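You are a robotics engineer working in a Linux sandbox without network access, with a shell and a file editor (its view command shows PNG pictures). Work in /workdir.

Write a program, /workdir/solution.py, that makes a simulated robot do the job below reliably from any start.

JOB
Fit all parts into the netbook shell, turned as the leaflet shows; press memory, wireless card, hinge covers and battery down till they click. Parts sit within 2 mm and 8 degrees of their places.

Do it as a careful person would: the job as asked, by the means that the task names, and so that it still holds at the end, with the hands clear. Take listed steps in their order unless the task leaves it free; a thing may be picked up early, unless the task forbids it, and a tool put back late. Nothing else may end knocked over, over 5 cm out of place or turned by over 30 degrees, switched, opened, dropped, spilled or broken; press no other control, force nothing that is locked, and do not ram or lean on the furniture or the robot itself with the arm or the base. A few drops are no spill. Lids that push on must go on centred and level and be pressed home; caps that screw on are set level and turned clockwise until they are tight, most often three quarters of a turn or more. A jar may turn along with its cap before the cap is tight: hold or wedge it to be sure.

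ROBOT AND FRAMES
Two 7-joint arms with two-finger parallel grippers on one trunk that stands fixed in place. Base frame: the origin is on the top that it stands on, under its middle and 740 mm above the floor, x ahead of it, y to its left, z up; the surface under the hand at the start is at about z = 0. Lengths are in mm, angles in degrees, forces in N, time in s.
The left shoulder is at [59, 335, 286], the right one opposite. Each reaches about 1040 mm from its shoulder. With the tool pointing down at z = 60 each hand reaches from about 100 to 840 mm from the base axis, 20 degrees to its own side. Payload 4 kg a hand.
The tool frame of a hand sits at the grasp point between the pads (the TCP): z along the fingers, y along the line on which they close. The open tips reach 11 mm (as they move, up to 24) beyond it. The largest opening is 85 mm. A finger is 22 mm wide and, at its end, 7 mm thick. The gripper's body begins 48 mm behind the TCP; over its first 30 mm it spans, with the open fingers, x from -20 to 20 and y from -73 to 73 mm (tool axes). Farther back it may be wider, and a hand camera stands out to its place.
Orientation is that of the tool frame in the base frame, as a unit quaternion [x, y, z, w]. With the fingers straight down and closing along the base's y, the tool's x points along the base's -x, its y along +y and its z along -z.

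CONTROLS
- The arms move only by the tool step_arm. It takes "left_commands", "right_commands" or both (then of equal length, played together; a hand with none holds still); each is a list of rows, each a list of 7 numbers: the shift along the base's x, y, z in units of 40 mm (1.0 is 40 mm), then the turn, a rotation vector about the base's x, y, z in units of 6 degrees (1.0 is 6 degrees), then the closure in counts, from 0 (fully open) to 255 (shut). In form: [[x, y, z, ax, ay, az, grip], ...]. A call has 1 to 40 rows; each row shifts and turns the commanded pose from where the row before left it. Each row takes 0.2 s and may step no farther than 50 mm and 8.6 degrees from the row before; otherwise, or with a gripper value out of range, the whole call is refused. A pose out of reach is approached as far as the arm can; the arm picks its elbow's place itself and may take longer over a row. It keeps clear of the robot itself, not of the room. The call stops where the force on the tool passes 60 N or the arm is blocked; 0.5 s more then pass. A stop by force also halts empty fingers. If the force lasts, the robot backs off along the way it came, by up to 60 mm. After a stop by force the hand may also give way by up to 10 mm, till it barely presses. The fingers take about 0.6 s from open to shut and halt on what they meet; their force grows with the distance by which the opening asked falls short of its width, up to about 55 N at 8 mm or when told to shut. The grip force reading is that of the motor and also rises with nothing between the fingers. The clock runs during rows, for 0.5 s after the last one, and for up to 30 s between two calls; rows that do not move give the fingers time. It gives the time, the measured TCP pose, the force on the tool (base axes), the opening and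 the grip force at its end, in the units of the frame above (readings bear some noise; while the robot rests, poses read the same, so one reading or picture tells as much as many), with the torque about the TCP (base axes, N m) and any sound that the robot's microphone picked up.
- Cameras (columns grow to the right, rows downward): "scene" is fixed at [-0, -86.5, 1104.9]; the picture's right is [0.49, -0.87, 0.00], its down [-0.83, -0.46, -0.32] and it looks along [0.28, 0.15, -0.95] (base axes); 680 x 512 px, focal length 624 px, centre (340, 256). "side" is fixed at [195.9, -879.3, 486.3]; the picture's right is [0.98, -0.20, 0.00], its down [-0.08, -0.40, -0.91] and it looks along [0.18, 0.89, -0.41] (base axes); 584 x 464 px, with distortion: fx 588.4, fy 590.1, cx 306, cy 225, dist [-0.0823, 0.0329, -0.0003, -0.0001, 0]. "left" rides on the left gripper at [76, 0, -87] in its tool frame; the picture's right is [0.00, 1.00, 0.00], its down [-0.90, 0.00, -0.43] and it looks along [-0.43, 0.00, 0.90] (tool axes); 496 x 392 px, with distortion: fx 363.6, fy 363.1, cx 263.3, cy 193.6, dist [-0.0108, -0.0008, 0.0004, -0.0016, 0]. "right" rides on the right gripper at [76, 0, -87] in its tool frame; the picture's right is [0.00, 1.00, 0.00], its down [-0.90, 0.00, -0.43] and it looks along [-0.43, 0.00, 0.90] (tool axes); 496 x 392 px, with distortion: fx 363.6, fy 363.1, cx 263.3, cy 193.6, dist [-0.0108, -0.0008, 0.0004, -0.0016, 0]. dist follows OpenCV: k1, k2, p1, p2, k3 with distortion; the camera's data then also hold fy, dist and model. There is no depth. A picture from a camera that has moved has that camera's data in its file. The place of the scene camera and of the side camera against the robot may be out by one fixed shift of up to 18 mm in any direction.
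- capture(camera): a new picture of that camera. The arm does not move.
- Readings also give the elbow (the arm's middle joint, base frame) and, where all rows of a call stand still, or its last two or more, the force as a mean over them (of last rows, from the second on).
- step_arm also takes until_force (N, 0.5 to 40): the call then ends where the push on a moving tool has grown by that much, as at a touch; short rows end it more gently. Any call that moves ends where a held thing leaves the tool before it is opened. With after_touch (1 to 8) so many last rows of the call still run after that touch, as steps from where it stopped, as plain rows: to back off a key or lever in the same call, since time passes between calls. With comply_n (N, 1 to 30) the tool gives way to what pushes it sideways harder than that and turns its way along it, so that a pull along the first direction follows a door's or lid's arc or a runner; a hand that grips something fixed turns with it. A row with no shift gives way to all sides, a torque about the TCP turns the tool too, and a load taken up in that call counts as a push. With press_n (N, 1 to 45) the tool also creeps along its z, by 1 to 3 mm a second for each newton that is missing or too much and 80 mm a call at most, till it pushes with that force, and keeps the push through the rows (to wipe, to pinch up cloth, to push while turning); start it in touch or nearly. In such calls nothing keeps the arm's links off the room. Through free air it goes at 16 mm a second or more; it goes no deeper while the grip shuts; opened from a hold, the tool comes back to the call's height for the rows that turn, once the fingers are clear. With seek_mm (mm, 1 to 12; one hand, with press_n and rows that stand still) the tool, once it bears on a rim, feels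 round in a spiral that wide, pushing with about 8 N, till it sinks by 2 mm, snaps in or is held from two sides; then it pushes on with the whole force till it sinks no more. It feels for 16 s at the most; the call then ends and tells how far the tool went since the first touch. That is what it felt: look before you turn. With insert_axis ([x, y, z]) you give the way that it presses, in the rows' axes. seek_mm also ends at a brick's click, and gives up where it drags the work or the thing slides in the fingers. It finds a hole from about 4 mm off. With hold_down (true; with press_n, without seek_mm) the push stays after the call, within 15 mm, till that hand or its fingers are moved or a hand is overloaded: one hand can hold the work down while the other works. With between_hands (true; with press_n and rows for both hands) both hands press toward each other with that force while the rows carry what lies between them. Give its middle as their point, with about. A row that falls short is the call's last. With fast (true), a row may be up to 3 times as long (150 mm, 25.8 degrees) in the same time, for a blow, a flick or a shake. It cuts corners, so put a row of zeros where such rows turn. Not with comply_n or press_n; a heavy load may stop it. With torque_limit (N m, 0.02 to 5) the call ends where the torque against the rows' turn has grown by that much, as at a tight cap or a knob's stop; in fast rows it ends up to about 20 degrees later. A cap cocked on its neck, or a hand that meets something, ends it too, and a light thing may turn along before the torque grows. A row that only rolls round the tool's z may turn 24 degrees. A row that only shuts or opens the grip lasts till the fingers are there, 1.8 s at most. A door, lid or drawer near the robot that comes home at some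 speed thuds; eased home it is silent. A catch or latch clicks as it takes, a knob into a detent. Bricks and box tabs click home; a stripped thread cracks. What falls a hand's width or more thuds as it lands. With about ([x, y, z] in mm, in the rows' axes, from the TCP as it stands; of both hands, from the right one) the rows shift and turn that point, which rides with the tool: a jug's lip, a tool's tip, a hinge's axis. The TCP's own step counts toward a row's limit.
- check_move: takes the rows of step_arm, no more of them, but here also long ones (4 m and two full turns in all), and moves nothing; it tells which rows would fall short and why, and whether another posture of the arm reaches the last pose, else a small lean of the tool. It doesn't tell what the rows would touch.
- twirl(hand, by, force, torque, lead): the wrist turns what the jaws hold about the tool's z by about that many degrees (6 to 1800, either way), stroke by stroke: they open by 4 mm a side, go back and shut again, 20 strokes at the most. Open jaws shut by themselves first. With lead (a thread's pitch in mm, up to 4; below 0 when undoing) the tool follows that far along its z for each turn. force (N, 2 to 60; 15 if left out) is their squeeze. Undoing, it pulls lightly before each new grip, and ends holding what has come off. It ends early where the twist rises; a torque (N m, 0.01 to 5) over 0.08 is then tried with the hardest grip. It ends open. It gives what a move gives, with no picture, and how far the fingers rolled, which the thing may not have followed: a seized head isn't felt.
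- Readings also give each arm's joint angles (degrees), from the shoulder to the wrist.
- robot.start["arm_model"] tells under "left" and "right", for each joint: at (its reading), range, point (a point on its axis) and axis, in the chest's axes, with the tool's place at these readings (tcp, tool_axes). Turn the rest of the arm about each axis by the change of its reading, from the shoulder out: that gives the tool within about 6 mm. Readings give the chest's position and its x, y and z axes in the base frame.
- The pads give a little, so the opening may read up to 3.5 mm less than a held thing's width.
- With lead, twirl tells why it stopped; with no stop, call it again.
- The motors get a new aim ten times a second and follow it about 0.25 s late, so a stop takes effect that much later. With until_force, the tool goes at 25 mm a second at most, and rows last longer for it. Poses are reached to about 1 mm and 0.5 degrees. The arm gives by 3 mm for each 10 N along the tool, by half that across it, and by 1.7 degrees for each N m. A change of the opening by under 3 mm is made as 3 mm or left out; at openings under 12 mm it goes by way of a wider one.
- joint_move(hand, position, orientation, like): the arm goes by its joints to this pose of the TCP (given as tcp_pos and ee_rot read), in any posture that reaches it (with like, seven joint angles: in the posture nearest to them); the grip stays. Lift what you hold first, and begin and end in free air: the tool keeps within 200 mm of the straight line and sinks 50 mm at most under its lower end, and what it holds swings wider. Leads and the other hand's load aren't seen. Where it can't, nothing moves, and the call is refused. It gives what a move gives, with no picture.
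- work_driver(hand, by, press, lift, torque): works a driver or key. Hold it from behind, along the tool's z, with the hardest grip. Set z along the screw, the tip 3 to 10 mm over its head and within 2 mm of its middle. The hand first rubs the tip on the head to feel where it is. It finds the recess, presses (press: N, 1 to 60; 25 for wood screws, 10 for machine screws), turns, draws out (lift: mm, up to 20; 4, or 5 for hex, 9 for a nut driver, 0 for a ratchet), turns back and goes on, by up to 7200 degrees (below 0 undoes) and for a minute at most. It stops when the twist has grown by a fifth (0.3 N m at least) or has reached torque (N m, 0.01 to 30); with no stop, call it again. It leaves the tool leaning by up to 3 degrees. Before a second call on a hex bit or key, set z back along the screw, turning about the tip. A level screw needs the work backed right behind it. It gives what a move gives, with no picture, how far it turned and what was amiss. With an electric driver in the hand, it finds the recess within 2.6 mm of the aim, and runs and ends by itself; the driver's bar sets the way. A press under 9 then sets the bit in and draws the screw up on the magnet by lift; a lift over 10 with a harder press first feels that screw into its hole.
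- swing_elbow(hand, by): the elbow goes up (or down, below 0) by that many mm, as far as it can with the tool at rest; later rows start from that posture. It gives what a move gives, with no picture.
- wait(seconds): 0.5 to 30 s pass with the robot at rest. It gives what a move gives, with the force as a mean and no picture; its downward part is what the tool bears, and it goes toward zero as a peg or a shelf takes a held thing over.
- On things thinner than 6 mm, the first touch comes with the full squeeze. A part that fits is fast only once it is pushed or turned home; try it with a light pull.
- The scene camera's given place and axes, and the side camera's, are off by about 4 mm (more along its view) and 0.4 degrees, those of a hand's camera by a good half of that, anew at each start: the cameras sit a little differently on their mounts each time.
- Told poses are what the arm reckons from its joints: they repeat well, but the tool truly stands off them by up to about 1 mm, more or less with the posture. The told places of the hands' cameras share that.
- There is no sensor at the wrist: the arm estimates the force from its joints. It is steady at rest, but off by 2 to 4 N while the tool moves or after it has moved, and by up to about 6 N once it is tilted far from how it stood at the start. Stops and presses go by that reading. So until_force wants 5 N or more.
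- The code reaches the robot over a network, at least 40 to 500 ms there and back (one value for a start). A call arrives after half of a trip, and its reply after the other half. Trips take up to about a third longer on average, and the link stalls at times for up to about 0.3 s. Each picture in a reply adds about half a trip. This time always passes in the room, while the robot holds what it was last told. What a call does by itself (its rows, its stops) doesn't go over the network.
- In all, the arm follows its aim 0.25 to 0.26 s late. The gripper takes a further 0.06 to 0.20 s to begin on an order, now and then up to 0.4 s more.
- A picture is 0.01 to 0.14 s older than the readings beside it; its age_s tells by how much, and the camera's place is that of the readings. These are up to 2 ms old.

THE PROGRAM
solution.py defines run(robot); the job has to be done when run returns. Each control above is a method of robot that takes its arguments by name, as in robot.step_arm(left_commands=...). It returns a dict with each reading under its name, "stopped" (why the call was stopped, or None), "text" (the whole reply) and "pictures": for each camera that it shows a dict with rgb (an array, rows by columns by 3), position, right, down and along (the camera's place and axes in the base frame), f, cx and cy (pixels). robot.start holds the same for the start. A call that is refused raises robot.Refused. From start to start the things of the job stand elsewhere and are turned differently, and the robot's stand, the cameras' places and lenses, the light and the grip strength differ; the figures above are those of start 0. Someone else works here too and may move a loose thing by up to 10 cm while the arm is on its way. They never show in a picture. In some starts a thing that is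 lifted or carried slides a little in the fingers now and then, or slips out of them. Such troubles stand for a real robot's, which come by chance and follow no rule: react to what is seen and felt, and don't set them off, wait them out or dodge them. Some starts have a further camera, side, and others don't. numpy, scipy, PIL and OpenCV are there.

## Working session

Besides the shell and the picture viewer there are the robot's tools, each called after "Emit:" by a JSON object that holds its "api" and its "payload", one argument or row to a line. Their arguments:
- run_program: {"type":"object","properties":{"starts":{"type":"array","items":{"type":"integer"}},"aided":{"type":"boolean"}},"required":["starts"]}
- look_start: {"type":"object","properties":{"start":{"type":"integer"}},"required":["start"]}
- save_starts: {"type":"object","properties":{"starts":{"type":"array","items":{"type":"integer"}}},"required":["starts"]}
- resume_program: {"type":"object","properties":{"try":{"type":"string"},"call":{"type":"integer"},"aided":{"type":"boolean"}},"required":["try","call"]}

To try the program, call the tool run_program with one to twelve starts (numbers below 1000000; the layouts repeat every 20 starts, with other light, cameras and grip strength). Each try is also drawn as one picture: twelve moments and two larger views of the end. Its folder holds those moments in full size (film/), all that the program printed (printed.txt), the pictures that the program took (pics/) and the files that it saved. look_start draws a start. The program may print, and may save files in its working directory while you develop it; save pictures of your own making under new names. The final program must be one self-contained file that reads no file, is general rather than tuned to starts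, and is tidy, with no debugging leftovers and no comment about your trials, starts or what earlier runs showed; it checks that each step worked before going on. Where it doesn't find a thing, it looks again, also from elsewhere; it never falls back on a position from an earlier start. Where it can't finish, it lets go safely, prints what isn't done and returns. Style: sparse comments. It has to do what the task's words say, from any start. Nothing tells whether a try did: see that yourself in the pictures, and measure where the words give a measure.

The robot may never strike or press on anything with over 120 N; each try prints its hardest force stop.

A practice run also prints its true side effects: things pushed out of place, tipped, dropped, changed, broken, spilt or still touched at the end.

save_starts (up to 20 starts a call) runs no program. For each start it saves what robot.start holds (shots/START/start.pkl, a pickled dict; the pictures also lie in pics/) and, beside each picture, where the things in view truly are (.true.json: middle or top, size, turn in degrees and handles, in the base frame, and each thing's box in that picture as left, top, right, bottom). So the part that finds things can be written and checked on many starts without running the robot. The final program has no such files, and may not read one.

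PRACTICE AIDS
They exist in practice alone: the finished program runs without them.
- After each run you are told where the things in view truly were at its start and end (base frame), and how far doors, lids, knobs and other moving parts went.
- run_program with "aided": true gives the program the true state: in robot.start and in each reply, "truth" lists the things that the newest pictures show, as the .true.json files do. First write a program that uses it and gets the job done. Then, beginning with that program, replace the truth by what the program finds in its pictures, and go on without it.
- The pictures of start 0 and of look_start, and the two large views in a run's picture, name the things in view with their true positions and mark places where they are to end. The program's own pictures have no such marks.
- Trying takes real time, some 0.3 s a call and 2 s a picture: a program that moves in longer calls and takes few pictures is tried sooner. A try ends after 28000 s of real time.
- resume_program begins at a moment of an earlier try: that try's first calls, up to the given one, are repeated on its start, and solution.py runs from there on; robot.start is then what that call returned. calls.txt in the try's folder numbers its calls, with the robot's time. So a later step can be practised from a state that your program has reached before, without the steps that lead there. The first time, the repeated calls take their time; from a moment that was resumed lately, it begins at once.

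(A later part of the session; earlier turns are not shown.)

```bash
cd /workdir && cat src/a_base.py src/b_stuff.py src/c_models.py
```

```text
"""Fits the parts into the netbook shell, in the leaflet's order, guided by the hand cameras."""
import functools
import itertools
import math

import cv2
import numpy as np
from scipy import ndimage
from scipy.optimize import least_squares
from scipy.spatial import ConvexHull
from scipy.spatial.transform import Rotation


# ---------------------------------------------------------------- frames (mm, degrees)

UP = np.array([0.0, 0.0, 1.0])
DOWN = np.diag([-1.0, 1.0, -1.0])


def norm(v):
    return float(np.linalg.norm(v))


def unit(v):
    v = np.asarray(v, float)
    return v / np.maximum(np.linalg.norm(v, axis=-1, keepdims=True), 1e-12)


def turn(vector):
    return cv2.Rodrigues(np.radians(np.asarray(vector, float)))[0]


def turn_of(R):
    return Rotation.from_matrix(R).as_rotvec(degrees=True)


def rz(angle):
    return turn([0, 0, angle])


def frame(R=None, p=(0, 0, 0)):
    T = np.eye(4)
    if R is not None:
        T[:3, :3] = R
    T[:3, 3] = p
    return T


def flat(x, y, z=0.0, yaw=0.0):
    return frame(rz(yaw), (x, y, z))


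def inv(T):
    return frame(T[:3, :3].T, -T[:3, :3].T @ T[:3, 3])


def apply(T, points):
    return np.asarray(points, float) @ T[:3, :3].T + T[:3, 3]


def shifted(T, d):
    return frame(T[:3, :3], T[:3, 3] + d)


def raised(T, height):
    return shifted(T, UP * height)


def nudged(T, twist):
    """T after a small shift and turn that are given in its own axes."""
    return T @ frame(turn(twist[3:]), twist[:3])


def twist_between(A, B):
    D = inv(A) @ B
    return np.r_[D[:3, 3], turn_of(D[:3, :3])]


def yaw_of(T):
    return math.degrees(math.atan2(T[1, 0] - T[0, 1], T[0, 0] + T[1, 1]))


def tilt_of(T):
    return math.degrees(math.acos(np.clip(T[2, 2], -1, 1)))


def wrap(angle, period=360.0):
    return (angle + period / 2) % period - period / 2


def turn_onto(a, b):
    """The least turn that takes direction a to direction b."""
    axis = np.cross(a, b)
    if norm(axis) < 1e-9 and np.dot(a, b) < 0:
        return turn(180 * unit(np.cross(a, np.roll(a, 1) + [0.1, 0.2, 0.3])))
    return turn(unit(axis) * math.degrees(math.atan2(norm(axis), np.dot(a, b))))


# ---------------------------------------------------------------- shapes made of convex solids

class Solid:
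    def __init__(self, points, stuff, mark=False):
        self.points = np.asarray(points, float)
        self.stuff = stuff
        self.mark = mark

    def moved(self, T):
        return Solid(apply(T, self.points), self.stuff, self.mark)


def oblong(x, y, w, d):
    return np.array([[x + i * w / 2, y + j * d / 2] for i, j in ((-1, -1), (1, -1), (1, 1), (-1, 1))])


def circle(x, y, diameter, n=16):
    a = 2 * np.pi * (np.arange(n) + 0.5) / n
    r = diameter / 2 / math.cos(math.pi / n) ** 0.7
    return np.c_[x + r * np.cos(a), y + r * np.sin(a)]


def stack(stuff, *levels):
    return Solid(np.vstack([np.c_[outline, np.full(len(outline), z)] for outline, z in levels]), stuff)


def prism(stuff, outline, z0, z1):
    return stack(stuff, (outline, z0), (outline, z1))


def box(stuff, x, y, w, d, z0, z1):
    return prism(stuff, oblong(x, y, w, d), z0, z1)


def mark(stuff, outline, z, layer=1):
    """Something printed on a top face."""
    return Solid(prism(stuff, outline, z - 0.3, z + 0.03 * layer).points, stuff, True)


def scatter(solid, hull, spacing):
    """Evenly spread points on a solid's faces, as rows of place, normal, area and stuff."""
    a, b, c = solid.points[hull.simplices].transpose(1, 0, 2)
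    ends = np.cumsum(np.linalg.norm(np.cross(b - a, c - a), axis=1) / 2)
    k = np.arange(math.ceil(ends[-1] / spacing ** 2)) + 0.5
    at = k * ends[-1] / len(k)
    f = np.searchsorted(ends, at)
    begins = np.r_[0, ends[:-1]]
    u, v = np.sqrt((at - begins[f]) / (ends[f] - begins[f]))[:, None], (k * 0.618034 % 1)[:, None]
    rows = np.c_[a[f] + u * (b[f] + v * (c[f] - b[f]) - a[f]), hull.equations[f, :3],
                 np.tile([ends[-1] / len(k), STUFFS.index(solid.stuff)], (len(k), 1))]
    return rows


class Model:
    """A rigid thing: its planes for ray casting, and points along its edges and on its faces."""

    def __init__(self, solids, spacing=2.0):
        self.solids = solids
        self.corners = np.vstack([s.points for s in solids])
        self.low, self.high = self.corners.min(0), self.corners.max(0)
        self.stuffs = np.array([STUFFS.index(s.stuff) for s in solids])
        self.middles = np.array([(s.points.min(0) + s.points.max(0)) / 2 for s in solids])
        self.radii = np.array([np.linalg.norm(s.points - m, axis=1).max() for s, m in zip(solids, self.middles)])
        self.planes, edges, faces, first = [], [], [], 0
        for solid in solids:
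            hull = ConvexHull(solid.points)
            planes = hull.equations
            self.planes.append(planes[np.unique(planes.round(4), axis=0, return_index=True)[1]])
            faces.append(scatter(solid, hull, spacing))
            for f, others in enumerate(hull.neighbors):
                for g in others[others > f]:
                    a, b = np.intersect1d(hull.simplices[f], hull.simplices[g])
                    facing = planes[f, :3] @ planes[g, :3]
                    on_top = min(a, b) >= len(solid.points) // 2
                    if facing < 0.9995 and (on_top or not solid.mark):
                        n = max(1, round(norm(solid.points[a] - solid.points[b]) / spacing))
                        edges += [np.r_[first + a, first + b, (k + 0.5) / n, planes[f, :3], planes[g, :3]]
                                  for k in range(n)]
            first += len(solid.points)
        edges = np.array(edges)
        self.ends, self.share = edges[:, :2].astype(int), edges[:, 2:3]
        self.sides = edges[:, 3:].reshape(-1, 2, 3)
        a, b = self.corners[self.ends[:, 0]], self.corners[self.ends[:, 1]]
        self.edge_points, self.edge_ways = a + self.share * (b - a), unit(b - a)
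        owners = np.repeat(np.arange(len(solids)), [len(s.points) for s in solids])[self.ends[::8, 0]]
        self.wires = [np.vstack([s.points, self.edge_points[::8][owners == k]]) for k, s in enumerate(solids)]
        self.skin, self.normals, self.areas, self.skin_stuffs = self.bare_faces(np.vstack(faces))
        self.cloud = np.vstack([self.corners, self.edge_points, self.skin])
        self.middle, self.size = (self.low + self.high) / 2, self.high - self.low
        self.radius = norm(self.size) / 2

    def bare_faces(self, faces):
        outside = faces[:, :3] + 0.01 * faces[:, 3:6]
        bare = np.ones(len(faces), bool)
        for planes in self.planes:
            bare &= (outside @ planes[:, :3].T + planes[:, 3]).max(1) > 0
        return faces[bare, :3], faces[bare, 3:6], faces[bare, 6], faces[bare, 7].astype(int)

    def seen_from_above(self, T):
        return np.vstack([self.corners, self.edge_points, self.skin[self.normals @ T[2, :3] > 0.2]])

    def cast(self, origin, rays):
        """Per ray: the distance to the first solid, its stuff (-1: none) and its normal there."""
        depth = np.full(len(rays), np.inf)
        stuff = np.full(len(rays), -1)
        normal = np.zeros((len(rays), 3))
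        to = self.middles - origin
        near = (to ** 2).sum(1) - (rays @ to.T) ** 2 <= self.radii ** 2 + 1e-6
        for k in np.flatnonzero(near.any(0)):
            i = np.flatnonzero(near[:, k])
            planes = self.planes[k]
            slope = rays[i] @ planes[:, :3].T
            slope[np.abs(slope) < 1e-9] = 1e-9
            t = -(planes[:, :3] @ origin + planes[:, 3]) / slope
            enter = np.where(slope < 0, t, -np.inf)
            face, t_in = enter.argmax(1), enter.max(1)
            hit = (t_in < np.where(slope > 0, t, np.inf).min(1)) & (t_in > 0) & (t_in < depth[i])
            i = i[hit]
            depth[i], stuff[i], normal[i] = t_in[hit], self.stuffs[k], planes[face[hit], :3]
        return depth, stuff, normal

# ---------------------------------------------------------------- what the things look like

# Per stuff: its colour, how much darker and brighter light and shade make it, and how much its saturation varies.
LOOKS = {
    'black': ((61, 60, 58), 0.25, 1.4, 0.03), 'white': ((208, 207, 199), 0.55, 1.2, 0.01),
    'grey': ((104, 103, 101), 0.45, 1.15, 0.03), 'metal': ((186, 185, 183), 0.33, 1.4, 0.05),
    'green': ((55, 102, 66), 0.5, 1.25, 0.13), 'gold': ((212, 183, 95), 0.6, 1.2, 0.11),
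    'red': ((168, 58, 50), 0.35, 1.2, 0.25), 'purple': ((122, 70, 142), 0.35, 1.2, 0.15),
    'yellow': ((212, 176, 54), 0.4, 1.15, 0.19), 'orange': ((216, 132, 54), 0.5, 1.15, 0.19),
    'copper': ((135, 74, 40), 0.35, 1.7, 0.17), 'blue': ((70, 98, 160), 0.5, 1.2, 0.1),
    'mat': ((75, 112, 142), 0.5, 1.25, 0.04), 'wood': ((184, 162, 122), 0.42, 1.25, 0.04),
    'hole': ((46, 45, 43), 0.2, 1.7, 0.05), 'label': ((215, 214, 207), 0.55, 1.2, 0.01),
    'print': ((131, 130, 128), 0.4, 1.7, 0.01),
}
STUFFS = list(LOOKS)
COLOURS = np.array([look[0] for look in LOOKS.values()], float)
TONE_LOW, TONE_STEP, TONE_BINS = np.array([2.6, -1.0, -1.5]), np.array([0.1, 0.02, 0.02]), (32, 128, 128)


def tone_of(rgb):
    """Brightness, redness and blueness, all as logarithms."""
    r, g, b = np.moveaxis(np.log(rgb + 10), -1, 0)
    return np.stack([(r + g + b) / 3, r - g, b - g], -1)


def tone_code(rgb):
    bins = ((tone_of(rgb) - TONE_LOW) / TONE_STEP).astype(np.int32)
    return np.ravel_multi_index(np.moveaxis(bins, -1, 0), TONE_BINS, mode='clip').astype(np.int32)


def likeness_of(colour, darkest, brightest, spread):
    """Per tone code, from 0 to 1: how much it looks like this stuff."""
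    light, red, blue = np.ix_(*[low + step * (np.arange(n) + 0.5) for low, step, n in zip(TONE_LOW, TONE_STEP, TONE_BINS)])
    low, usual, high = tone_of(np.outer([darkest, 1, brightest], colour))[:, 0]
    shaded = tone_of((np.exp(light[..., None]) - 10) / (np.exp(usual) - 10) * colour)
    red, blue, hue = red - shaded[..., 1], blue - shaded[..., 2], np.arctan2(shaded[..., 2], shaded[..., 1])
    grain = 0.02 + 1.3 / np.exp(light)
    far = (((light - np.clip(light, low, high)) / 0.1) ** 2
           + ((red * np.cos(hue) + blue * np.sin(hue)) / (grain + spread)) ** 2
           + ((blue * np.cos(hue) - red * np.sin(hue)) / (grain + 0.3 * spread)) ** 2)
    return (1 / (1 + (far / 6) ** 2)).astype(np.float32).ravel()


LIKENESS = np.array([likeness_of(*look) for look in LOOKS.values()])

FLOOR = 3.0
MAT_THICKNESS = 8.0


def rounded(w, d, r):
    arcs = [np.radians(90 * k + np.linspace(0, 90, 5)) for k in range(4)]
    return np.vstack([c + r * np.c_[np.cos(a), np.sin(a)]
                      for c, a in zip(np.roll(oblong(0, 0, w - 2 * r, d - 2 * r), 2, 0), arcs)])


def ring(stuff, inner, outer, z0, z1):
    return [prism(stuff, np.array([inner[k - 1], outer[k - 1], outer[k], inner[k]]), z0, z1) for k in range(len(inner))]


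def wall(stuff, a, b, z0, z1):
    """A 2 mm wall to the right of the line from a to b, bevelled toward that line."""
    a, b = np.array(a, float), np.array(b, float)
    out = unit([b[1] - a[1], a[0] - b[0]])
    foot, top = (np.array([a + t * out, a + 2 * out, b + 2 * out, b + t * out]) for t in (0, 1.85))
    return stack(stuff, (foot, z0), (foot, z1 - 1.1), (top, z1))


def pocket(x, y, w, d):
    corners = oblong(x, y, w + 0.75, d + 0.75)
    ways = unit(corners - np.roll(corners, 1, 0))
    return [wall('grey', corners[k - 1] - 2 * ways[k], corners[k] + 2 * ways[k], FLOOR, FLOOR + 3.5) for k in range(4)]


def socket(x, y, w, d, arm):
    w, d = w / 2 + 0.38, d / 2 + 0.38
    lines = np.array([[[w, -d - 2], [w, d + 2]], [[w + 2, d], [w - arm, d]], [[w - arm, -d], [w + 2, -d]]])
    return [wall('black', *(side * line + [x, y]), 2, 6.5) for side in (-1, 1) for line in lines]


def peg(stuff, x, y, z0, z1):
    return stack(stuff, (circle(x, y, 3.7, 10), z0), (circle(x, y, 3.7, 10), z1 - 2.4), (circle(x, y, 0.8, 10), z1))


def holes(places, z, diameter, collar=0):
    return ([mark('gold', circle(x, y, collar), z) for x, y in places if collar]
            + [mark('hole', circle(x, y, diameter, 12), z, 2) for x, y in places])


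def shell_solids():
    """x runs to the right in the leaflet, y to the back, z up from the mat."""
    inner = rounded(260, 178, 6)
    solids = [prism('white', inner, 0, FLOOR)] + ring('white', inner, rounded(266.3, 184.3, 9.15), 0, 10)
    for place in ((0, 63, 186, 44), (52, 9, 45, 45), (55, -64, 54, 39), (-50, -72, 36, 24),
                  (-114, -71, 20, 28), (114, -71, 20, 28), (117, 20, 18, 14)):
        solids += pocket(*place)
    solids += [peg('grey', x, -64, FLOOR, 13) for x in (19, 91)]
    solids += [peg('grey', x, y, FLOOR, 11) for x in (-114, 114) for y in (50, 74)]
    for x, y in ((87, -15), (87, -33), (-37, 26), (9, -10), (-115, 26)):
        solids += [peg('grey', x, y, FLOOR, 12), prism('grey', circle(x, y, 9), FLOOR, 5.5)]
    return solids + [prism('grey', circle(x, y, 7.1), FLOOR, 5.5) for x, y in ((117, -24), (-115, -44), (-33, -44))]


def board_solids():
    holder = circle(-32, -24, 25.1)
    return ([box('green', 0, 0, 140, 86, 0, 2), box('label', -22, 17, 24, 24, 2, 3.2),
             box('metal', -62, -4, 16, 26, 2, 14), box('metal', -62, -25, 16, 17, 2, 15),
             box('black', 24, -24, 50.2, 16.2, 2, 4), box('black', 46, 22, 22.1, 16.1, 2, 4),
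             box('black', 18, 12, 12, 12, 2, 2.5), prism('metal', circle(-32, -24, 19.4, 20), 2, 3.3),
             peg('hole', -45, 17, 2, 11.5), peg('hole', 1, 17, 2, 11.5)]
            + [wall('black', holder[k - 1], holder[k], 2, 5) for k in range(len(holder))]
            + socket(24, -24, 67.7, 30, 16.2) + socket(46, 22, 30, 27, 5.4)
            + holes([(-62, 34), (16, 34), (62, -2)], 2, 4.5, 9.3))


def inlet_solids():
    ends = [frame(np.array([[0, 0, s], [s, 0, 0], [0, 1, 0]])) for s in (-1, 1)]
    return [box('purple', 0, 0, 18, 14, 0, 15)] + [mark('black', circle(0, 10.3, 5, 12), 9).moved(T) for T in ends]


def tapered(stuff, w, d, z0, z1, z2, inset):
    return stack(stuff, (oblong(0, 0, w, d), z0), (oblong(0, 0, w, d), z1), (oblong(0, 0, w - 2 * inset, d - 2 * inset), z2))


def tip_reach(width):
    """How far the finger tips reach beyond the TCP at this opening."""
    return math.sqrt(57.5 ** 2 - (width / 2 - 5.5) ** 2) - 33


def pad_solids(width):
    tip, a = tip_reach(width), np.radians(np.linspace(0, 90, 5))
    side = np.vstack([[11, tip - 37.4], np.c_[6.3 + 4.7 * np.cos(a), tip - 4.7 + 4.7 * np.sin(a)]])
    side = np.vstack([side, side * [-1, 1]])
    return [Solid([[x, s * (width / 2 + y), z] for x, z in side for y in span], stuff)
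            for s in (-1, 1) for stuff, span in (('black', (0.1, 1.6)), ('grey', (1.6, 6.7)))]


@functools.lru_cache(maxsize=None)
def fingers(width):
    """A hull of both fingers at this opening (whole mm), in the tool's frame."""
    tip = tip_reach(width)
    levels = ((22, 7, tip), (22, 7, tip - 13), (28, 30, tip - 49), (40, 34, tip - 75))
    return Model([stack('black', *[(oblong(0, s * (width + thick) / 2, wide, thick), z) for wide, thick, z in pair])
                  for s in (-1, 1) for pair in zip(levels, levels[1:])], 9)


WRIST = Model([box('black', 0, 0, 40, 146, -80, -42), prism('black', circle(0, 0, 92, 12), -260, -66),
               prism('black', circle(0, 0, 130, 12), -360, -260), box('black', 66, 0, 72, 96, -125, -69),
               box('black', -54, 0, 28, 60, -118, -72), box('black', 57, 0, 56, 96, -185, -145)], 14)


class Grip:
    """A pair of opposite faces: their middle, the axis between them, and their extent (across, along the axis, up)."""

    def __init__(self, middle, axis, size, cost=0.0):
        self.middle, self.axis, self.size, self.cost = np.array(middle, float), np.array(axis, float), size, cost


def grip_x(x, y, w, d, z0, z1, cost=0.0):
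    return Grip((x, y, (z0 + z1) / 2), (1, 0, 0), (d, w, z1 - z0), cost)


def grip_y(x, y, w, d, z0, z1, cost=0.0):
    return Grip((x, y, (z0 + z1) / 2), (0, 1, 0), (w, d, z1 - z0), cost)


def grips_box(x, y, w, d, z0, z1, cost=0.0):
    return [grip_x(x, y, w, d, z0, z1, cost), grip_y(x, y, w, d, z0, z1, cost)]


def grips_block(w, d, h):
    return grips_box(0, 0, w, d, 0, h) + [Grip((0, 0, h / 2), (0, 0, 1), (w, h, d))]


def grips_round(diameter, h):
    return ([Grip((0, 0, h / 2), rz(a)[:, 0], (2, diameter, h)) for a in range(0, 180, 15)]
            + [Grip((0, 0, h / 2), UP, (0.7 * diameter, h, 0.7 * diameter))])


class Kind:
    """A sort of thing. turns: in how many turns about z it is alike (0: in all); flips: alike upside down;
    rests: which of its directions may point up besides z."""

    def __init__(self, name, solids, grips=(), turns=1, flips=False, rests=(), clicks=False, spacing=1.6):
        self.name, self.model, self.grips = name, Model(solids, spacing), grips
        self.turns, self.flips, self.rests, self.clicks = turns, flips, unit([UP, *rests]), clicks
        self.flip = frame(turn([180, 0, 0]), 2 * self.model.middle)

    def alike(self):
        """The moves after which it looks the same."""
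        moves = [flat(0, 0, 0, 360 * k / (self.turns or 24)) for k in range(self.turns or 24)]
        return moves + [T @ self.flip for T in moves if self.flips]

    def apart(self, A, B):
        """How far its corners lie apart in two poses."""
        corners = np.array(list(itertools.product(*zip(self.model.low, self.model.high))))
        return min(np.linalg.norm(apply(A @ T, corners) - apply(B, corners), axis=1).max() for T in self.alike())

    def resting(self, up):
        """If this direction of it points up: on which of its rests it comes to lie, and through what angle it falls."""
        ups = np.array([rz(360 * k / (self.turns or 24)) @ up for k in range(self.turns or 24)])
        if self.flips:
            ups[:, 2] = np.abs(ups[:, 2])
        nearness = (ups @ self.rests.T).max(0)
        return self.rests[nearness.argmax()], math.degrees(math.acos(min(1.0, nearness.max())))


ANY_FACE = ((1, 0, 0), (0, 1, 0), (0, 0, -1))

SHELL = Kind('shell', shell_solids(), spacing=2.2)
SPEAKER = Kind('speaker', [box('black', 0, 0, 20, 28, 0, 15), mark('metal', circle(0, 0, 16, 20), 15),
                           mark('black', circle(0, 0, 13, 20), 15, 2)], grips_block(20, 28, 15), 2, rests=ANY_FACE)
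READER = Kind('card reader', [box('yellow', 0, 0, 36, 24, 0, 10.7), mark('black', oblong(0, 0, 27, 3), 10.7)],
              grips_block(36, 24, 10.7), 2, rests=ANY_FACE)
DRIVE = Kind('flash drive', [box('metal', 0, 0, 54, 39, 0, 10), mark('label', oblong(0, 0, 42, 30), 10),
                             mark('orange', oblong(0, 10.5, 42, 9), 10, 2)], grips_box(0, 0, 54, 39, 0, 10), spacing=2)
PORT = Kind('port board', [box('green', 0, 0, 44, 34, 0, 1.8), box('metal', 13, 0, 16, 28, 1.8, 12)]
            + holes([(-15, -9), (-15, 9)], 1.8, 5.2, 9.3), grips_box(13, 0, 16, 28, 1.8, 12))
INLET = Kind('charging inlet', inlet_solids(), grips_block(18, 14, 15), 2, rests=ANY_FACE, spacing=1.2)
BUFFER = Kind('drive buffer', [prism('red', circle(0, 0, 11, 20), 0, 13)] + holes([(0, 0)], 13, 4.4),
              grips_round(11, 13), 0, flips=True, rests=[(1, 0, 0)], spacing=1.2)
BOARD = Kind('main board', board_solids(), [grip_y(-3, -24, 18, 34.8, 2, 6.5), grip_y(51, -24, 18, 34.8, 2, 6.5, 4),
                                            grip_x(46, 22, 34.8, 31.8, 2, 6.5, 4), grip_x(-62, -4, 16, 26, 2, 14, 4)],
             spacing=2.2)
COIN = Kind('coin cell', [prism('metal', circle(0, 0, 24, 24), 0, 5)], grips_round(24, 5), 0, flips=True)
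WIRELESS = Kind('wireless card', [box('red', 0, 0, 30, 27, 0, 1.6), mark('gold', oblong(0, -11.7, 26, 3.6), 1.6),
                                  box('metal', 0, 2, 20, 15, 1.6, 3.9)], grips_box(0, 2, 20, 15, 1.6, 3.9), clicks=True)
MEMORY = Kind('memory module', [box('blue', 0, 0, 67.6, 30, 0, 1.7), mark('gold', oblong(0, -13, 62, 3.6), 1.7)]
              + [box('black', x, 3, 11, 13, 1.7, 3.6) for x in (-24, -8, 8, 24)], [grip_y(0, 0, 67.6, 30, 0, 1.7)],
              clicks=True)
FAN = Kind('fan', [box('black', 0, 0, 45, 45, 0, 10.6), mark('hole', circle(0, 0, 40.6, 24), 10.6),
                   mark('black', circle(0, 0, 17), 10.6, 2), mark('metal', circle(0, 0, 13.6), 10.6, 3)],
           grips_box(0, 0, 45, 45, 0, 10.6), 4, spacing=2)
SINK = Kind('heat sink', [box('copper', 0, 0, 34.4, 34, 0, 12), box('copper', 0, 0, 58, 12, 0, 1.6)]
            + holes([(-23, 0), (23, 0)], 1.6, 5), grips_box(0, 0, 34.4, 34, 0, 12), 2)
HINGE = Kind('hinge', [box('metal', 0, 0, 24, 36, 0, 2), tapered('metal', 14, 10, 2, 15, 18, 2)]
             + holes([(0, -12), (0, 12)], 2, 5.2), grips_box(0, 0, 14, 10, 2, 15), 2,
             rests=[(0.91, 0, -0.41), (0, 0.72, -0.7)], spacing=1.4)
COVER = Kind('hinge cover', [box('black', 0, 0, 19, 15, 0, 18)], grips_block(19, 15, 18), 2, rests=ANY_FACE, clicks=True,
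             spacing=1.2)
BATTERY = Kind('battery', [box('black', 0, 0, 186, 44, 0, 19), mark('label', oblong(0, 0, 90.4, 30.4), 19),
                           mark('print', oblong(28, 0, 24, 16), 19, 2)],
               [grip_y(0, 0, 186, 44, 0, 19)], clicks=True, spacing=2.5)
STRIP = Kind('foam strip', [box('grey', 0, 0, 60, 8, 0, 7)], turns=2)
PAD = Kind('foam pad', [box('grey', 0, 0, 20, 24, 0, 7)], turns=2)
MAT = Kind('mat', [box('mat', 0, 0, 700, 310, 0, MAT_THICKNESS)], turns=2, spacing=3)
LEAFLET = Model([stack('label', (oblong(0, 1, 423, 2), 0), (oblong(0, 138, 423, 2), 275))], 6)
```

```bash
cd /workdir && cat src/d_view.py src/f_bench.py src/g_arm.py
```

```text
# ---------------------------------------------------------------- pictures, and fitting a model's edges to them

MOUNT = frame(turn([0, -25.51, 0]) @ rz(90), (75.75, 0, -86.9))


class View:
    """A hand camera's picture, with the pose of its tool and the opening of its fingers."""

    def __init__(self, picture, mount=MOUNT, width=85.0, gain=1.0):
        self.rgb = np.ascontiguousarray(picture['rgb'][..., :3])
        self.f = np.array([picture['f'], picture.get('fy', picture['f'])], float)
        self.c = np.array([picture['cx'], picture['cy']], float)
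        self.dist = [float(k) for k in picture.get('dist', [0] * 5)]
        axes = np.array([picture['right'], picture['down'], picture['along']], float).T
        self.tool = frame(Rotation.from_matrix(axes).as_matrix(), picture['position']) @ inv(MOUNT)
        self.width = width
        self.size = np.array(self.rgb.shape[1::-1])
        self.adjust(mount, gain)
        self.open = np.pad(~self.silhouette(fingers(round(width)), self.tool, 8)[1:-1, 1:-1], 1)

    def adjust(self, mount, gain):
        self.camera = self.tool @ mount
        self.image = cv2.GaussianBlur((self.rgb * gain).astype(np.float32), (0, 0), 0.6)
        glaring = (self.rgb.max(-1) > 248) & (self.rgb.min(-1) > 215)
        self.code = tone_code(np.where(glaring[..., None], COLOURS[STUFFS.index('label')], self.image))

    def columns_and_rows(self, x, y, z):
        z = np.maximum(z, 0.5 * (np.abs(x) + np.abs(y)) + 1e-3)
        x, y = x / z, y / z
        k1, k2, p1, p2, k3 = self.dist
        r = np.minimum(x * x + y * y, 1.5)
        k = 1 + r * (k1 + r * (k2 + r * k3)) + 2 * (p1 * y + p2 * x)
        return (x * k + p2 * r) * float(self.f[0]) + float(self.c[0]), (y * k + p1 * r) * float(self.f[1]) + float(self.c[1])

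    def pixels(self, q):
        """Where points that are given in the camera's frame appear."""
        return np.stack(self.columns_and_rows(*np.moveaxis(q, -1, 0)), -1)

    def project(self, points):
        return self.pixels(apply(inv(self.camera), points))

    def inside(self, uv, margin=3):
        return ((uv >= margin) & (uv <= self.size - 1 - margin)).all(-1)

    def index(self, x, y, z):
        """The numbers of the pixels in which points of the camera's frame appear; those outside fall on the border."""
        (u, v), (columns, rows) = self.columns_and_rows(x, y, z), self.size.tolist()
        return (v + 0.5).clip(0, rows - 1).astype(np.int32) * columns + (u + 0.5).clip(0, columns - 1).astype(np.int32)

    def find(self, points):
        return self.index(*np.moveaxis(apply(inv(self.camera), points), -1, 0))

    def pick(self, layer, points):
        """The values of a layer of this picture where points appear, and whether they do appear."""
        at = self.find(points)
        return layer.reshape(-1, *layer.shape[2:])[at], self.open.take(at)

    def shows(self, point, radius):
        ring = point + np.c_[circle(0, 0, 2 * radius, 8), np.zeros(8)]
        return self.open.take(self.find(np.vstack([ring, point]))).mean()

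    def account(self, things):
        """Notes for each pixel how well the table and these things account for its colour."""
        self.known = np.maximum(*(LIKENESS[STUFFS.index(stuff)][self.code] for stuff in ('wood', 'mat')))
        for thing in (thing for thing in things if thing.kind is not MAT):
            mask = self.silhouette(thing.kind.model, thing.pose, 2)
            like = LIKENESS[np.ix_(np.unique(thing.kind.model.stuffs), self.code[mask])].max(0)
            self.known[mask] = np.maximum(self.known[mask], like)
        self.known = cv2.erode(cv2.medianBlur(self.known, 3), disc(1))

    def news(self, stuffs, at):
        """How much better these stuffs would account for these pixels."""
        return LIKENESS.take(stuffs * LIKENESS.shape[1] + self.code.take(at)) - self.known.take(at)

    def silhouette(self, model, T, grow=0):
        mask = np.zeros(self.rgb.shape[:2], np.uint8)
        corners = (self.project(apply(T, np.vstack(model.wires))) * 8).round().astype(np.int32)
        for outline in np.split(corners, np.cumsum([len(wire) for wire in model.wires])[:-1]):
            cv2.fillConvexPoly(mask, cv2.convexHull(outline), 1, shift=3)
        return cv2.dilate(mask, disc(grow)) > 0


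def disc(radius):
    return cv2.getStructuringElement(cv2.MORPH_ELLIPSE, (2 * radius + 1,) * 2)


def sample(image, uv):
    uv = uv.astype(np.float32)
    return cv2.remap(image, uv[..., 0], uv[..., 1], cv2.INTER_LINEAR, borderMode=cv2.BORDER_REPLICATE)


class Outline:
    """The edges of a model that a view should show, and how strongly the picture has an edge across each."""

    STEP = 0.5

    def __init__(self, view, model, T, reach, screens=(), most=500):
        self.view, self.model = view, model
        to_camera = inv(view.camera) @ T
        eye = inv(to_camera)[:3, 3]
        rays = model.edge_points - eye
        q = apply(to_camera, model.edge_points)
        front = (np.einsum('nsk,nk->ns', model.sides, rays) < 0).any(1)
        i = np.flatnonzero(front & view.inside(view.pixels(q)) & (q[:, 2] > 30))
        i = i[np.linalg.norm(np.cross(unit(rays[i]), model.edge_ways[i]), axis=1) > 0.3]
        far = np.linalg.norm(rays[i], axis=1)
        across = unit(np.cross(rays[i], model.edge_ways[i])) * (far / view.f[0])[:, None]
        d, stuff, normal = model.cast(eye, unit(np.vstack([rays[i] - 0.3 * across, rays[i] + 0.3 * across])))
        d, stuff, normal = d.reshape(2, -1), stuff.reshape(2, -1), normal.reshape(2, -1, 3)
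        crease = (stuff[0] == stuff[1]) & (stuff[0] >= 0) & ((normal[0] * normal[1]).sum(1) < 0.8)
        keep = (np.abs(d - far).min(0) < 1.2) & (d.min(0) > far - 1.5) & ((stuff[0] != stuff[1]) | crease)
        for other, place, berth in screens:
            A = inv(place) @ T
            for side in (-2.0, 2.0):
                k = np.flatnonzero(keep)
                aside = unit(rays[i[k]] + side * across[k]) @ A[:3, :3].T
                keep[k] = other.cast(apply(A, eye), aside)[0] > far[k] + berth
        k = np.flatnonzero(keep)
        if len(k) > most:
            k = k[np.linspace(0, len(k) - 1, most).astype(int)]
        self.index, self.stuff, self.crease = i[k], stuff[:, k], crease[k]
        self.points = model.edge_points[self.index]
        self.uv = view.pixels(q[self.index])
        ahead = view.pixels(apply(to_camera, self.points + 0.5 * model.edge_ways[self.index]))
        along = unit(ahead - self.uv)
        self.normal = np.c_[-along[:, 1], along[:, 0]]
        beside = view.pixels(apply(to_camera, self.points + across[k])) - self.uv
        self.normal *= np.sign((beside * self.normal).sum(1))[:, None]
        self.offsets = np.arange(-reach - 1, reach + 1.01, self.STEP)
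        if len(k):
            self.measure(along)

    def measure(self, along):
        s = np.r_[self.offsets[0] - self.STEP, self.offsets, self.offsets[-1] + self.STEP]
        line = self.uv[:, None] + s[None, :, None] * self.normal[:, None]
        colour = sum(sample(self.view.image, line + t * along[:, None]) for t in (-1.2, 0, 1.2)) / 3
        slope = (colour[:, 2:] - colour[:, :-2]) / (2 * self.STEP)
        self.slope = np.linalg.norm(slope, axis=2) / math.sqrt(3)
        known = ~np.isin(self.stuff, [-1, STUFFS.index('metal'), STUFFS.index('hole')]).any(0) & ~self.crease
        expected = unit(COLOURS[self.stuff[1]] - COLOURS[self.stuff[0]])
        signed = np.maximum(np.einsum('nsk,nk->ns', slope, expected), 0) / math.sqrt(3)
        self.slope[known] = signed[known]
        g = self.slope
        peak = (g[:, 1:-1] > g[:, :-2]) & (g[:, 1:-1] >= g[:, 2:]) & (g[:, 1:-1] > 1.2)
        bend = np.minimum(g[:, :-2] - 2 * g[:, 1:-1] + g[:, 2:], -1e-6)
        self.spots = self.offsets[1:-1] + np.clip((g[:, :-2] - g[:, 2:]) / (2 * bend), -0.5, 0.5) * self.STEP
        self.strength = peak * g[:, 1:-1] ** 2 / (g[:, 1:-1] ** 2 + 7.0 ** 2)

    def match(self, T, spread):
        """Per edge point: how far off the best picture edge lies (px), its weight, and its change with a twist."""
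        to_camera = inv(self.view.camera) @ T
        q = apply(to_camera, self.points)
        now = ((self.view.pixels(q) - self.uv) * self.normal).sum(1)
        off = self.spots - now[:, None]
        merit = self.strength / (1 + (off / spread) ** 2) ** 2
        best = merit.argmax(1)
        rows = np.arange(len(best))
        n = self.normal * self.view.f / q[:, 2:]
        g = np.c_[n, -(n * q[:, :2]).sum(1) / q[:, 2]] @ to_camera[:3, :3]
        weight = merit[rows, best] * np.where(self.crease, 0.5, 1.0)
        return off[rows, best], weight, np.c_[g, np.radians(np.cross(self.points, g))]


class Fit:
    def __init__(self, pose, info, score, count):
        self.pose, self.info, self.score, self.count = pose, info, score, count


def fit_edges(model, T, views, spreads=(4, 2, 1), slack=(5, 5, 5, 10, 10, 10), screens=None, prior=None):
    """Refines pose T. slack is how far (mm, degrees; the model's axes) the pose is expected to lie from prior."""
    prior = T if prior is None else prior
    stiffness = np.diag(1 / np.square(slack)) if np.ndim(slack) == 1 else slack
    info, score, count = np.zeros((6, 6)), 0.0, 0
    for spread in spreads:
        outlines = [Outline(v, model, T, round(2 * spread + 1), screens(v) if screens else ()) for v in views]
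        outlines = [o for o in outlines if len(o.points)]
        if not outlines:
            return Fit(T, np.zeros((6, 6)), 0.0, 0)
        for width in spread * np.array([1.5, 1.2, 1.0, 0.8, 0.7]):
            info, pull = np.zeros((6, 6)), np.zeros(6)
            for outline in outlines:
                off, weight, J = outline.match(T, width)
                weight = weight * min(1.0, 120 / len(weight)) / max(width, 1.0) ** 2
                info += J.T @ (J * weight[:, None])
                pull += J.T @ (off * weight)
            T = nudged(T, np.linalg.solve(info + stiffness, pull + stiffness @ twist_between(T, prior)))
        weights = np.concatenate([o.match(T, 1.2)[1] for o in outlines])
        worth = np.concatenate([np.where(o.crease, 0.5, 1.0) for o in outlines])
        score, count = weights.sum() / worth.sum(), len(weights)
    return Fit(T, info, score, count)


def stiffness_in(T, point, slack):
    """For a thing at T in some frame: the stiffness that lets point (in that frame) stray by slack along its axes."""
    R, c = T[:3, :3], apply(inv(T), point)
    A = np.block([[R, R @ np.radians(np.cross(np.eye(3), c)).T], [np.zeros((3, 3)), R]])
    return A.T @ np.diag(1 / np.square(slack)) @ A

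# ---------------------------------------------------------------- what stands on the bench

UNSEEN = 285.0


class Thing:
    def __init__(self, kind, pose):
        self.kind, self.pose = kind, pose
        self.seat = None

    @property
    def middle(self):
        return apply(self.pose, self.kind.model.middle)

    def cloud(self):
        return apply(self.pose, self.kind.model.seen_from_above(self.pose))


class Seat:
    """A part's place: on which thing, where in its frame, and how high the walls or pegs round it stand."""

    def __init__(self, kind, on, x, y, z, rim):
        self.kind, self.on, self.place, self.rim = kind, on, flat(x, y, z), rim
        self.thing = None
        self.done = False

    def poses(self):
        return [self.on.thing.pose @ self.place @ T for T in self.kind.alike()]

    def nearest(self, T):
        """The pose in this seat that is turned most like T."""
        best = max(self.poses(), key=lambda S: np.trace(S[:3, :3].T @ T[:3, :3]))
        return best if self.kind.turns else best @ flat(0, 0, 0, yaw_of(inv(best) @ T))


def leaflet_seats(shell):
    """The places in the order in which the leaflet fills them."""
    board = Seat(BOARD, shell, -53, -8, 5.5, 6.5)
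    hinges = [Seat(HINGE, shell, x, 62, FLOOR, 8) for x in (-114, 114)]
    return [Seat(SPEAKER, shell, -114, -71, FLOOR, 3.5), Seat(SPEAKER, shell, 114, -71, FLOOR, 3.5),
            Seat(READER, shell, -50, -72, FLOOR, 3.5), Seat(DRIVE, shell, 55, -64, FLOOR, 3.5),
            Seat(PORT, shell, 102, -24, 5.5, 6.5), Seat(INLET, shell, 117, 20, FLOOR, 3.5),
            Seat(BUFFER, shell, 19, -64, FLOOR, 10), Seat(BUFFER, shell, 91, -64, FLOOR, 10),
            board,
            Seat(COIN, board, -32, -24, 3.3, 1.7), Seat(WIRELESS, board, 46, 22, 4, 2.5), Seat(MEMORY, board, 24, -24, 4, 2.5),
            Seat(FAN, shell, 52, 9, FLOOR, 3.5), Seat(SINK, board, -22, 17, 3.2, 8.3),
            *hinges, *[Seat(COVER, hinge, 0, 0, 2, 15.5) for hinge in hinges],
            Seat(BATTERY, shell, 0, 63, FLOOR, 3.5)]


class Bench:
    """The known things, and a map of how high anything else may stand."""

    CELL = 5.0
    CORNER = np.array([-500.0, -1200.0])
    SHAPE = (360, 480)

    def __init__(self, posts):
        self.things = []
        self.table = 0.0
        self.rng = np.random.default_rng(0)
        self.grid = self.CORNER + self.CELL * (np.moveaxis(np.indices(self.SHAPE), 0, -1) + 0.5)
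        self.posts = np.zeros(self.SHAPE)
        for middle, radius, height in posts:
            self.posts[np.linalg.norm(self.grid - middle[:2], axis=-1) < radius] = height
        self.hull = np.maximum(self.posts, UNSEEN)

    def add_wall(self, shell):
        """Keeps the arms away from whatever stands behind the leaflet."""
        behind = (self.grid - shell[:2, 3]) @ shell[:2, 1] - 345
        self.posts = np.maximum(self.posts, np.where(behind > 0, UNSEEN + 12 * behind, 0))
        self.hull = np.maximum(self.hull, self.posts)

    def cells(self, points):
        ij = np.clip((points[..., :2] - self.CORNER) // self.CELL, 0, np.array(self.SHAPE) - 1).astype(int)
        return ij[..., 0], ij[..., 1]

    def screens(self, kind, pose, itself=None, below=()):
        """What may hide a thing's edges, each with the distance behind an edge within which it spoils that edge."""
        def listed(view):
            found, eye = own_fingers(view), view.camera[:3, 3]
            for other in self.things:
                a, b = apply(pose, kind.model.middle) - eye, other.middle - eye
                if (other is not itself and other.kind is not MAT
                        and norm(unit(a) - unit(b)) < kind.model.radius / norm(a) + other.kind.model.radius / norm(b)):
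                    found.append((other.kind.model, other.pose, -0.5 if other in below or other.kind is SHELL else 2.0))
            return found
        return listed

    def ground(self):
        """The height of the table or the mat in each cell."""
        heights = np.full(self.SHAPE, self.table)
        for mat in (thing.pose for thing in self.things if thing.kind is MAT):
            heights[(np.abs((self.grid - mat[:2, 3]) @ mat[:2, :2]) < MAT.model.high[:2]).all(-1)] += MAT_THICKNESS
        return heights

    def heights(self, without=None):
        heights = np.maximum(self.hull, self.table)
        for thing in self.things:
            if thing is not without:
                points = thing.cloud()
                np.maximum.at(heights, self.cells(points), points[:, 2])
        return ndimage.grey_dilation(heights, 3)

    def headroom(self, heights, poses, points):
        """How far these points of the hand stay above everything, in the worst of these poses."""
        poses = np.array(poses)
        p = points @ poses[:, :3, :3].transpose(0, 2, 1) + poses[:, None, :3, 3]
        return (p[..., 2] - heights[self.cells(p)]).min()

    def cloud(self, middle, reach, without=None):
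        """Points on everything near middle, the table included."""
        steps = np.arange(-reach, reach, 3.0)
        ground = np.stack(np.meshgrid(middle[0] + steps, middle[1] + steps, [0.0]), -1).reshape(-1, 3)
        ground[:, 2] = np.maximum(self.hull[self.cells(ground)], self.table)
        points = np.vstack([ground] + [t.cloud() for t in self.things if t is not without
                                       and norm(t.middle - middle) < 1.5 * reach + t.kind.model.radius])
        return points[(np.abs(points[:, :2] - middle[:2]) < reach).all(1)]

# ---------------------------------------------------------------- the arms

CRUISE = 44.0


def tool_turn(yaw, pitch=0.0):
    """Fingers down, turned by yaw; pitch leans the tool so that its camera looks more nearly straight down."""
    return rz(yaw) @ turn([0, pitch, 0]) @ DOWN


def yaw_and_lean(T):
    R = T[:3, :3] @ DOWN
    yaw = yaw_of(R)
    return yaw, turn_of(rz(-yaw) @ R)


def lean_of(T):
    return 180 - tilt_of(T)


def backed(T, distance):
    return shifted(T, -distance * T[:3, 2])


class Arm:
    """Moves one arm. goal is the commanded pose, pose the measured one."""

    def __init__(self, robot, side):
        self.robot, self.side = robot, side
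        chain = robot.start['arm_model'][side]
        chest = frame(np.array(robot.start['chest axes']).T, robot.start['chest position'])
        joints = apply(chest, chain['point'])
        self.shoulder = joints[1]
        self.upper, self.fore = norm(joints[3] - joints[1]), norm(joints[5] - joints[3])
        self.wrist = norm(apply(chest, chain['tcp']) - joints[5])
        self.outward = 1 if side == 'left' else -1
        self.mount, self.gain = MOUNT, 1.0
        self.counts = 0
        self.offset = np.zeros(3)
        self.heard = ''
        self.read(robot.start)
        self.goal = self.pose

    def read(self, reply):
        R = Rotation.from_quat(reply[self.side + '_ee_rot']).as_matrix()
        self.pose = frame(R, reply[self.side + '_tcp_pos'] + self.offset)
        self.force = np.array(reply[self.side + '_force'], float)
        self.width = float(reply[self.side + '_grip_width'])
        self.joints = np.array(reply[self.side + '_joint angles'], float)
        self.elbow = np.array(reply[self.side + '_elbow'], float)
        self.heard += reply.get('text', '')

    def posture(self, T):
        """With the elbow up: the span from shoulder to wrist, its bearing, the wrist's bend and the last joint's winding."""
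        v = T[:3, 3] - self.wrist * T[:3, 2] - self.shoulder
        span, bearing = norm(v), math.atan2(v[1], v[0])
        d = min(max(span, 150.0), self.upper + self.fore - 1)
        slope = math.asin(v[2] / span) - math.acos((self.fore ** 2 + d ** 2 - self.upper ** 2) / (2 * self.fore * d))
        cb, sb, cs, ss = math.cos(bearing), math.sin(bearing), math.cos(slope), math.sin(slope)
        M = np.array([[-ss * cb, -ss * sb, cs], [sb, -cb, 0], [cs * cb, cs * sb, ss]]) @ T[:3, :3]
        bend, aside = tilt_of(M), wrap(math.degrees(math.atan2(M[1, 2], M[0, 2])), 180)
        return span, math.degrees(bearing), bend, wrap(aside * min(1.0, bend / 30) - yaw_of(M))

    def strain(self, T):
        """0 for a comfortable pose, infinite for one out of reach."""
        span, bearing, bend, winding = self.posture(T)
        if not 245 < span < self.upper + self.fore - 12 or bend > 113 or abs(winding) > 163 or abs(bearing) > 140:
            return math.inf
        return (max(0, span - 640) + max(0, 330 - span) + max(0, abs(winding) - 120) + 2 * max(0, 20 - bend)) / 30

    def path(self, A, B, winding, step):
        """Poses from A to B, swinging round the shoulder and turning the way that the last joint allows."""
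        (yaw_a, lean_a), (yaw_b, lean_b) = yaw_and_lean(A), yaw_and_lean(B)
        (_, bearing_a, _, begin), (_, bearing_b, _, end) = self.posture(A), self.posture(B)
        begin = winding + wrap(begin - winding)
        if abs(wrap(yaw_b - yaw_a)) < 15 and abs(wrap(end - begin)) < 25:
            end = begin + wrap(end - begin)
        change = end - begin + bearing_b - bearing_a
        change += wrap(yaw_b - yaw_a - change)
        a, b = A[:3, 3], B[:3, 3]
        za, zb = (complex(*(p - self.shoulder)[:2]) for p in (a, b))
        sweep = np.angle(zb) - np.angle(za)
        length = norm(b - a) if abs(sweep) < 0.3 else norm([sweep * max(abs(za), abs(zb)), abs(zb) - abs(za), (b - a)[2]])
        n = max(1, math.ceil(length / step), math.ceil((abs(change) + norm(lean_b - lean_a)) / 8))
        poses = []
        for s in np.arange(1, n + 1) / n:
            p = a + s * (b - a)
            if abs(sweep) >= 0.3:
                z = (abs(za) + s * (abs(zb) - abs(za))) * np.exp(1j * (np.angle(za) + s * sweep))
                p[:2] = self.shoulder[:2] + [z.real, z.imag]
            poses.append(frame(rz(yaw_a + s * change) @ turn(lean_a + s * (lean_b - lean_a)) @ DOWN, p))
        return poses, end

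    def legs(self, stops, step=45.0):
        legs, last, winding = [], self.goal, -self.joints[6] * self.outward
        for stop in stops:
            leg, winding = self.path(last, stop, winding, step)
            legs.append(leg)
            last = stop
        return legs

    def rows(self, poses):
        return [[float(x) for x in np.r_[(B[:3, 3] - A[:3, 3]) / 40, turn_of(B[:3, :3] @ A[:3, :3].T) / 6]] + [self.counts]
                for A, B in zip([self.goal] + poses, poses)]

    def can(self, stops):
        """Asks the robot whether it could go through these poses."""
        legs = self.legs(stops)
        for stride in (2, 3, 5, 8, 12):
            poses = [T for leg in legs for T in leg[::-stride][::-1]]
            if len(poses) <= 40:
                break
        try:
            reply = self.robot.check_move(**{self.side + '_commands': self.rows(poses)})
        except self.robot.Refused:
            return False
        return 'fall short' not in reply['text']

    def send(self, rows, **options):
        reply = self.robot.step_arm(**{self.side + '_commands': rows}, **options)
        self.read(reply)
        return reply['stopped']

    def still(self, n):
        return [[0.0] * 6 + [self.counts]] * n

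    def move(self, *stops, rest=1, step=45.0, **options):
        """Goes through these poses, halting briefly at each; tells whether nothing stopped it."""
        poses = [T for leg in self.legs(stops, step) for T in leg + leg[-1:] * (len(leg) > 1)]
        rows = self.rows(poses) + self.still(rest)
        for k in range(0, len(rows), 40):
            if self.send(rows[k:k + 40], **options):
                self.goal = self.pose
                return False
        self.goal = stops[-1]
        return True

    def command_for(self, T):
        """The command that brings the tool to T, if it stands off its command as it does now."""
        return frame(T[:3, :3] @ self.pose[:3, :3].T @ self.goal[:3, :3], T[:3, 3] + self.goal[:3, 3] - self.pose[:3, 3])

    def home_in(self, T):
        """Comes to T always from the same side, so that the joints' friction leaves the same error each time."""
        T = self.command_for(T)
        above = backed(T, 5)
        return self.move(nudged(above, [1.2, 1.2, 0, 0, 0, 0.8]), above, backed(T, 2), T)

    def open_to(self, width):
        self.counts = int(np.clip(round((85.2 - width) * 3), 0, 255))

    def jaws(self, width):
        self.open_to(width)
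        self.send(self.still(1))
        self.send(self.still(1))

    def raise_elbow(self):
        way = unit(self.pose[:3, 3] - self.wrist * self.pose[:3, 2] - self.shoulder)
        out = self.elbow - self.shoulder
        out -= (out @ way) * way
        top = unit(UP - way[2] * way)
        if unit(out) @ top < 0.9 and norm(out) * top[2] - out[2] > 8:
            self.read(self.robot.swing_elbow(hand=self.side, by=float(norm(out) * top[2] - out[2])))

    def look(self):
        view = View(self.robot.capture(camera=self.side)['pictures'][self.side], self.mount, self.width, self.gain)
        self.offset = self.offset + view.tool[:3, 3] - self.pose[:3, 3]
        self.pose = view.tool
        return view


class Hand(Arm):
    """An arm that knows the bench and what it holds; hold is the held thing's pose in the tool's frame."""

    def __init__(self, robot, side):
        super().__init__(robot, side)
        self.bench = None
        self.held, self.hold = None, None
        self.parked = False

    def low_points(self):
        points = [fingers(round(w)).cloud for w in {self.width, max(0.0, 85.2 - self.counts / 3)}]
        if self.held:
            points.append(apply(self.hold, self.held.kind.model.edge_points[::3]))
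        return np.vstack(points)

    def lifted(self, T, height=CRUISE):
        return raised(T, max(0.0, self.bench.table + height - apply(T, self.low_points())[:, 2].min()))

    def routes(self, B):
        """Ways to B as lists of stops, each with the legs on which the fingers have to be clear of everything."""
        A = self.goal
        yield [B], [0]
        bearings = [self.posture(T)[1] for T in (A, B)]
        hubs = [self.shoulder + rz(bearing)[:, 0] * radius
                for radius in (400, 310, 500) for bearing in (np.mean(bearings), *bearings, -30 * self.outward)]
        for height in (CRUISE, 110, 200, 330):
            a, b = self.lifted(A, height), self.lifted(B, height)
            yield [a, b, B], [1]
            for hub in hubs:
                c, d = (frame(T[:3, :3], [hub[0], hub[1], T[2, 3]]) for T in (a, b))
                yield [a, c, d, b, B], [1, 2, 3]

    def travel(self, B):
        """Goes to B by a way that is clear of the room and in the arm's reach; tells whether it got there."""
        heights, low = self.bench.heights(self.held), self.low_points()
        leeway = min(4.0, self.bench.headroom(heights, [self.goal, B], WRIST.cloud) - 1)
        refusals = 0
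        for stops, open_legs in self.routes(B):
            legs = self.legs(stops, 20.0)
            if (self.bench.headroom(heights, sum(legs, []), WRIST.cloud) < leeway
                    or self.bench.headroom(heights, sum((legs[k] for k in open_legs), []), low) < 4):
                continue
            stops = [T for T, last in zip(stops, [self.goal] + stops) if np.abs(T - last).max() > 1e-3] or [B]
            if self.can(stops):
                self.parked = False
                if not self.move(*stops):
                    return False
                self.raise_elbow()
                if norm(self.pose[:3, 3] - B[:3, 3]) > 2.5:
                    self.goal = self.pose
                return norm(self.pose[:3, 3] - B[:3, 3]) < 8
            refusals += 1
            if refusals == 5:
                break
        return False

    def viewpoints(self, point, distance, seen, side):
        """Poses that show point, best first: easy to reach, unlike the views seen, and from this side if one is given."""
        options, now = [], self.posture(self.goal)[3]
        for yaw, pitch, far in itertools.product(range(0, 360, 20), (-14, 0, 20, 38), (1.0, 1.35, 1.9)):
            R = tool_turn(yaw, pitch)
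            way = R @ self.mount[:3, 2]
            T = frame(R, point - far * distance * way - R @ self.mount[:3, 3])
            cost = self.strain(T) + 6 * (far - 1) + abs(pitch) / 60 + abs(self.posture(T)[3] - now) / 120
            for view in seen:
                cost += 5 * max(0.0, 1 - norm(way - unit(point - view.camera[:3, 3])) / 0.62)
            if side is not None:
                cost += 10 * (1 - abs(way @ side))
            if cost < math.inf:
                options.append((cost, T, far * distance))
        heights, low = self.bench.heights(), self.low_points()
        for _, T, far in sorted(options, key=lambda option: option[0]):
            sight = apply(self.mount, np.outer(np.arange(20, 30 if side is UP else far - 50, 8), UP))
            if self.bench.headroom(heights, [T], np.vstack([WRIST.cloud, low, sight])) > 8:
                yield T

    def glance(self, point, distance, seen=(), side=None):
        """A picture of point, or None if this hand can't get one."""
        self.open_to(85)
        for T in itertools.islice(self.viewpoints(point, distance, seen, side), 0, 12, 2):
            if self.travel(T):
                return self.look()
        return None

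    def peek(self, inward):
        """A picture from on high that is taken without reaching out any further, for a room that isn't known yet."""
        self.open_to(85)
        out = (self.pose[:3, 3] - self.wrist * self.pose[:3, 2] - self.shoulder) * [1, 1, 0]
        wrist = self.shoulder * [1, 1, 0] + unit(out) * min(380.0, norm(out)) + UP * (390 + self.wrist)
        yaw = math.degrees(math.atan2(out[1], out[0])) - inward * self.outward
        T = backed(frame(tool_turn(yaw, 12), wrist), -self.wrist)
        return self.look() if self.can([T]) and self.move(T) else None

    def park(self):
        """Out of the other arm's way."""
        if self.parked:
            return
        self.open_to(85)
        heights = self.bench.heights()
        for bearing, radius in itertools.product((65, 85, 45, 25, 5, -15, -35), (400, 320)):
            bearing *= self.outward
            T = frame(tool_turn(bearing + 180), self.shoulder * [1, 1, 0] + rz(bearing) @ [radius, 0, 345])
            if self.bench.headroom(heights, [T], WRIST.cloud) > 10 and self.travel(T):
                self.parked = True
                return
```

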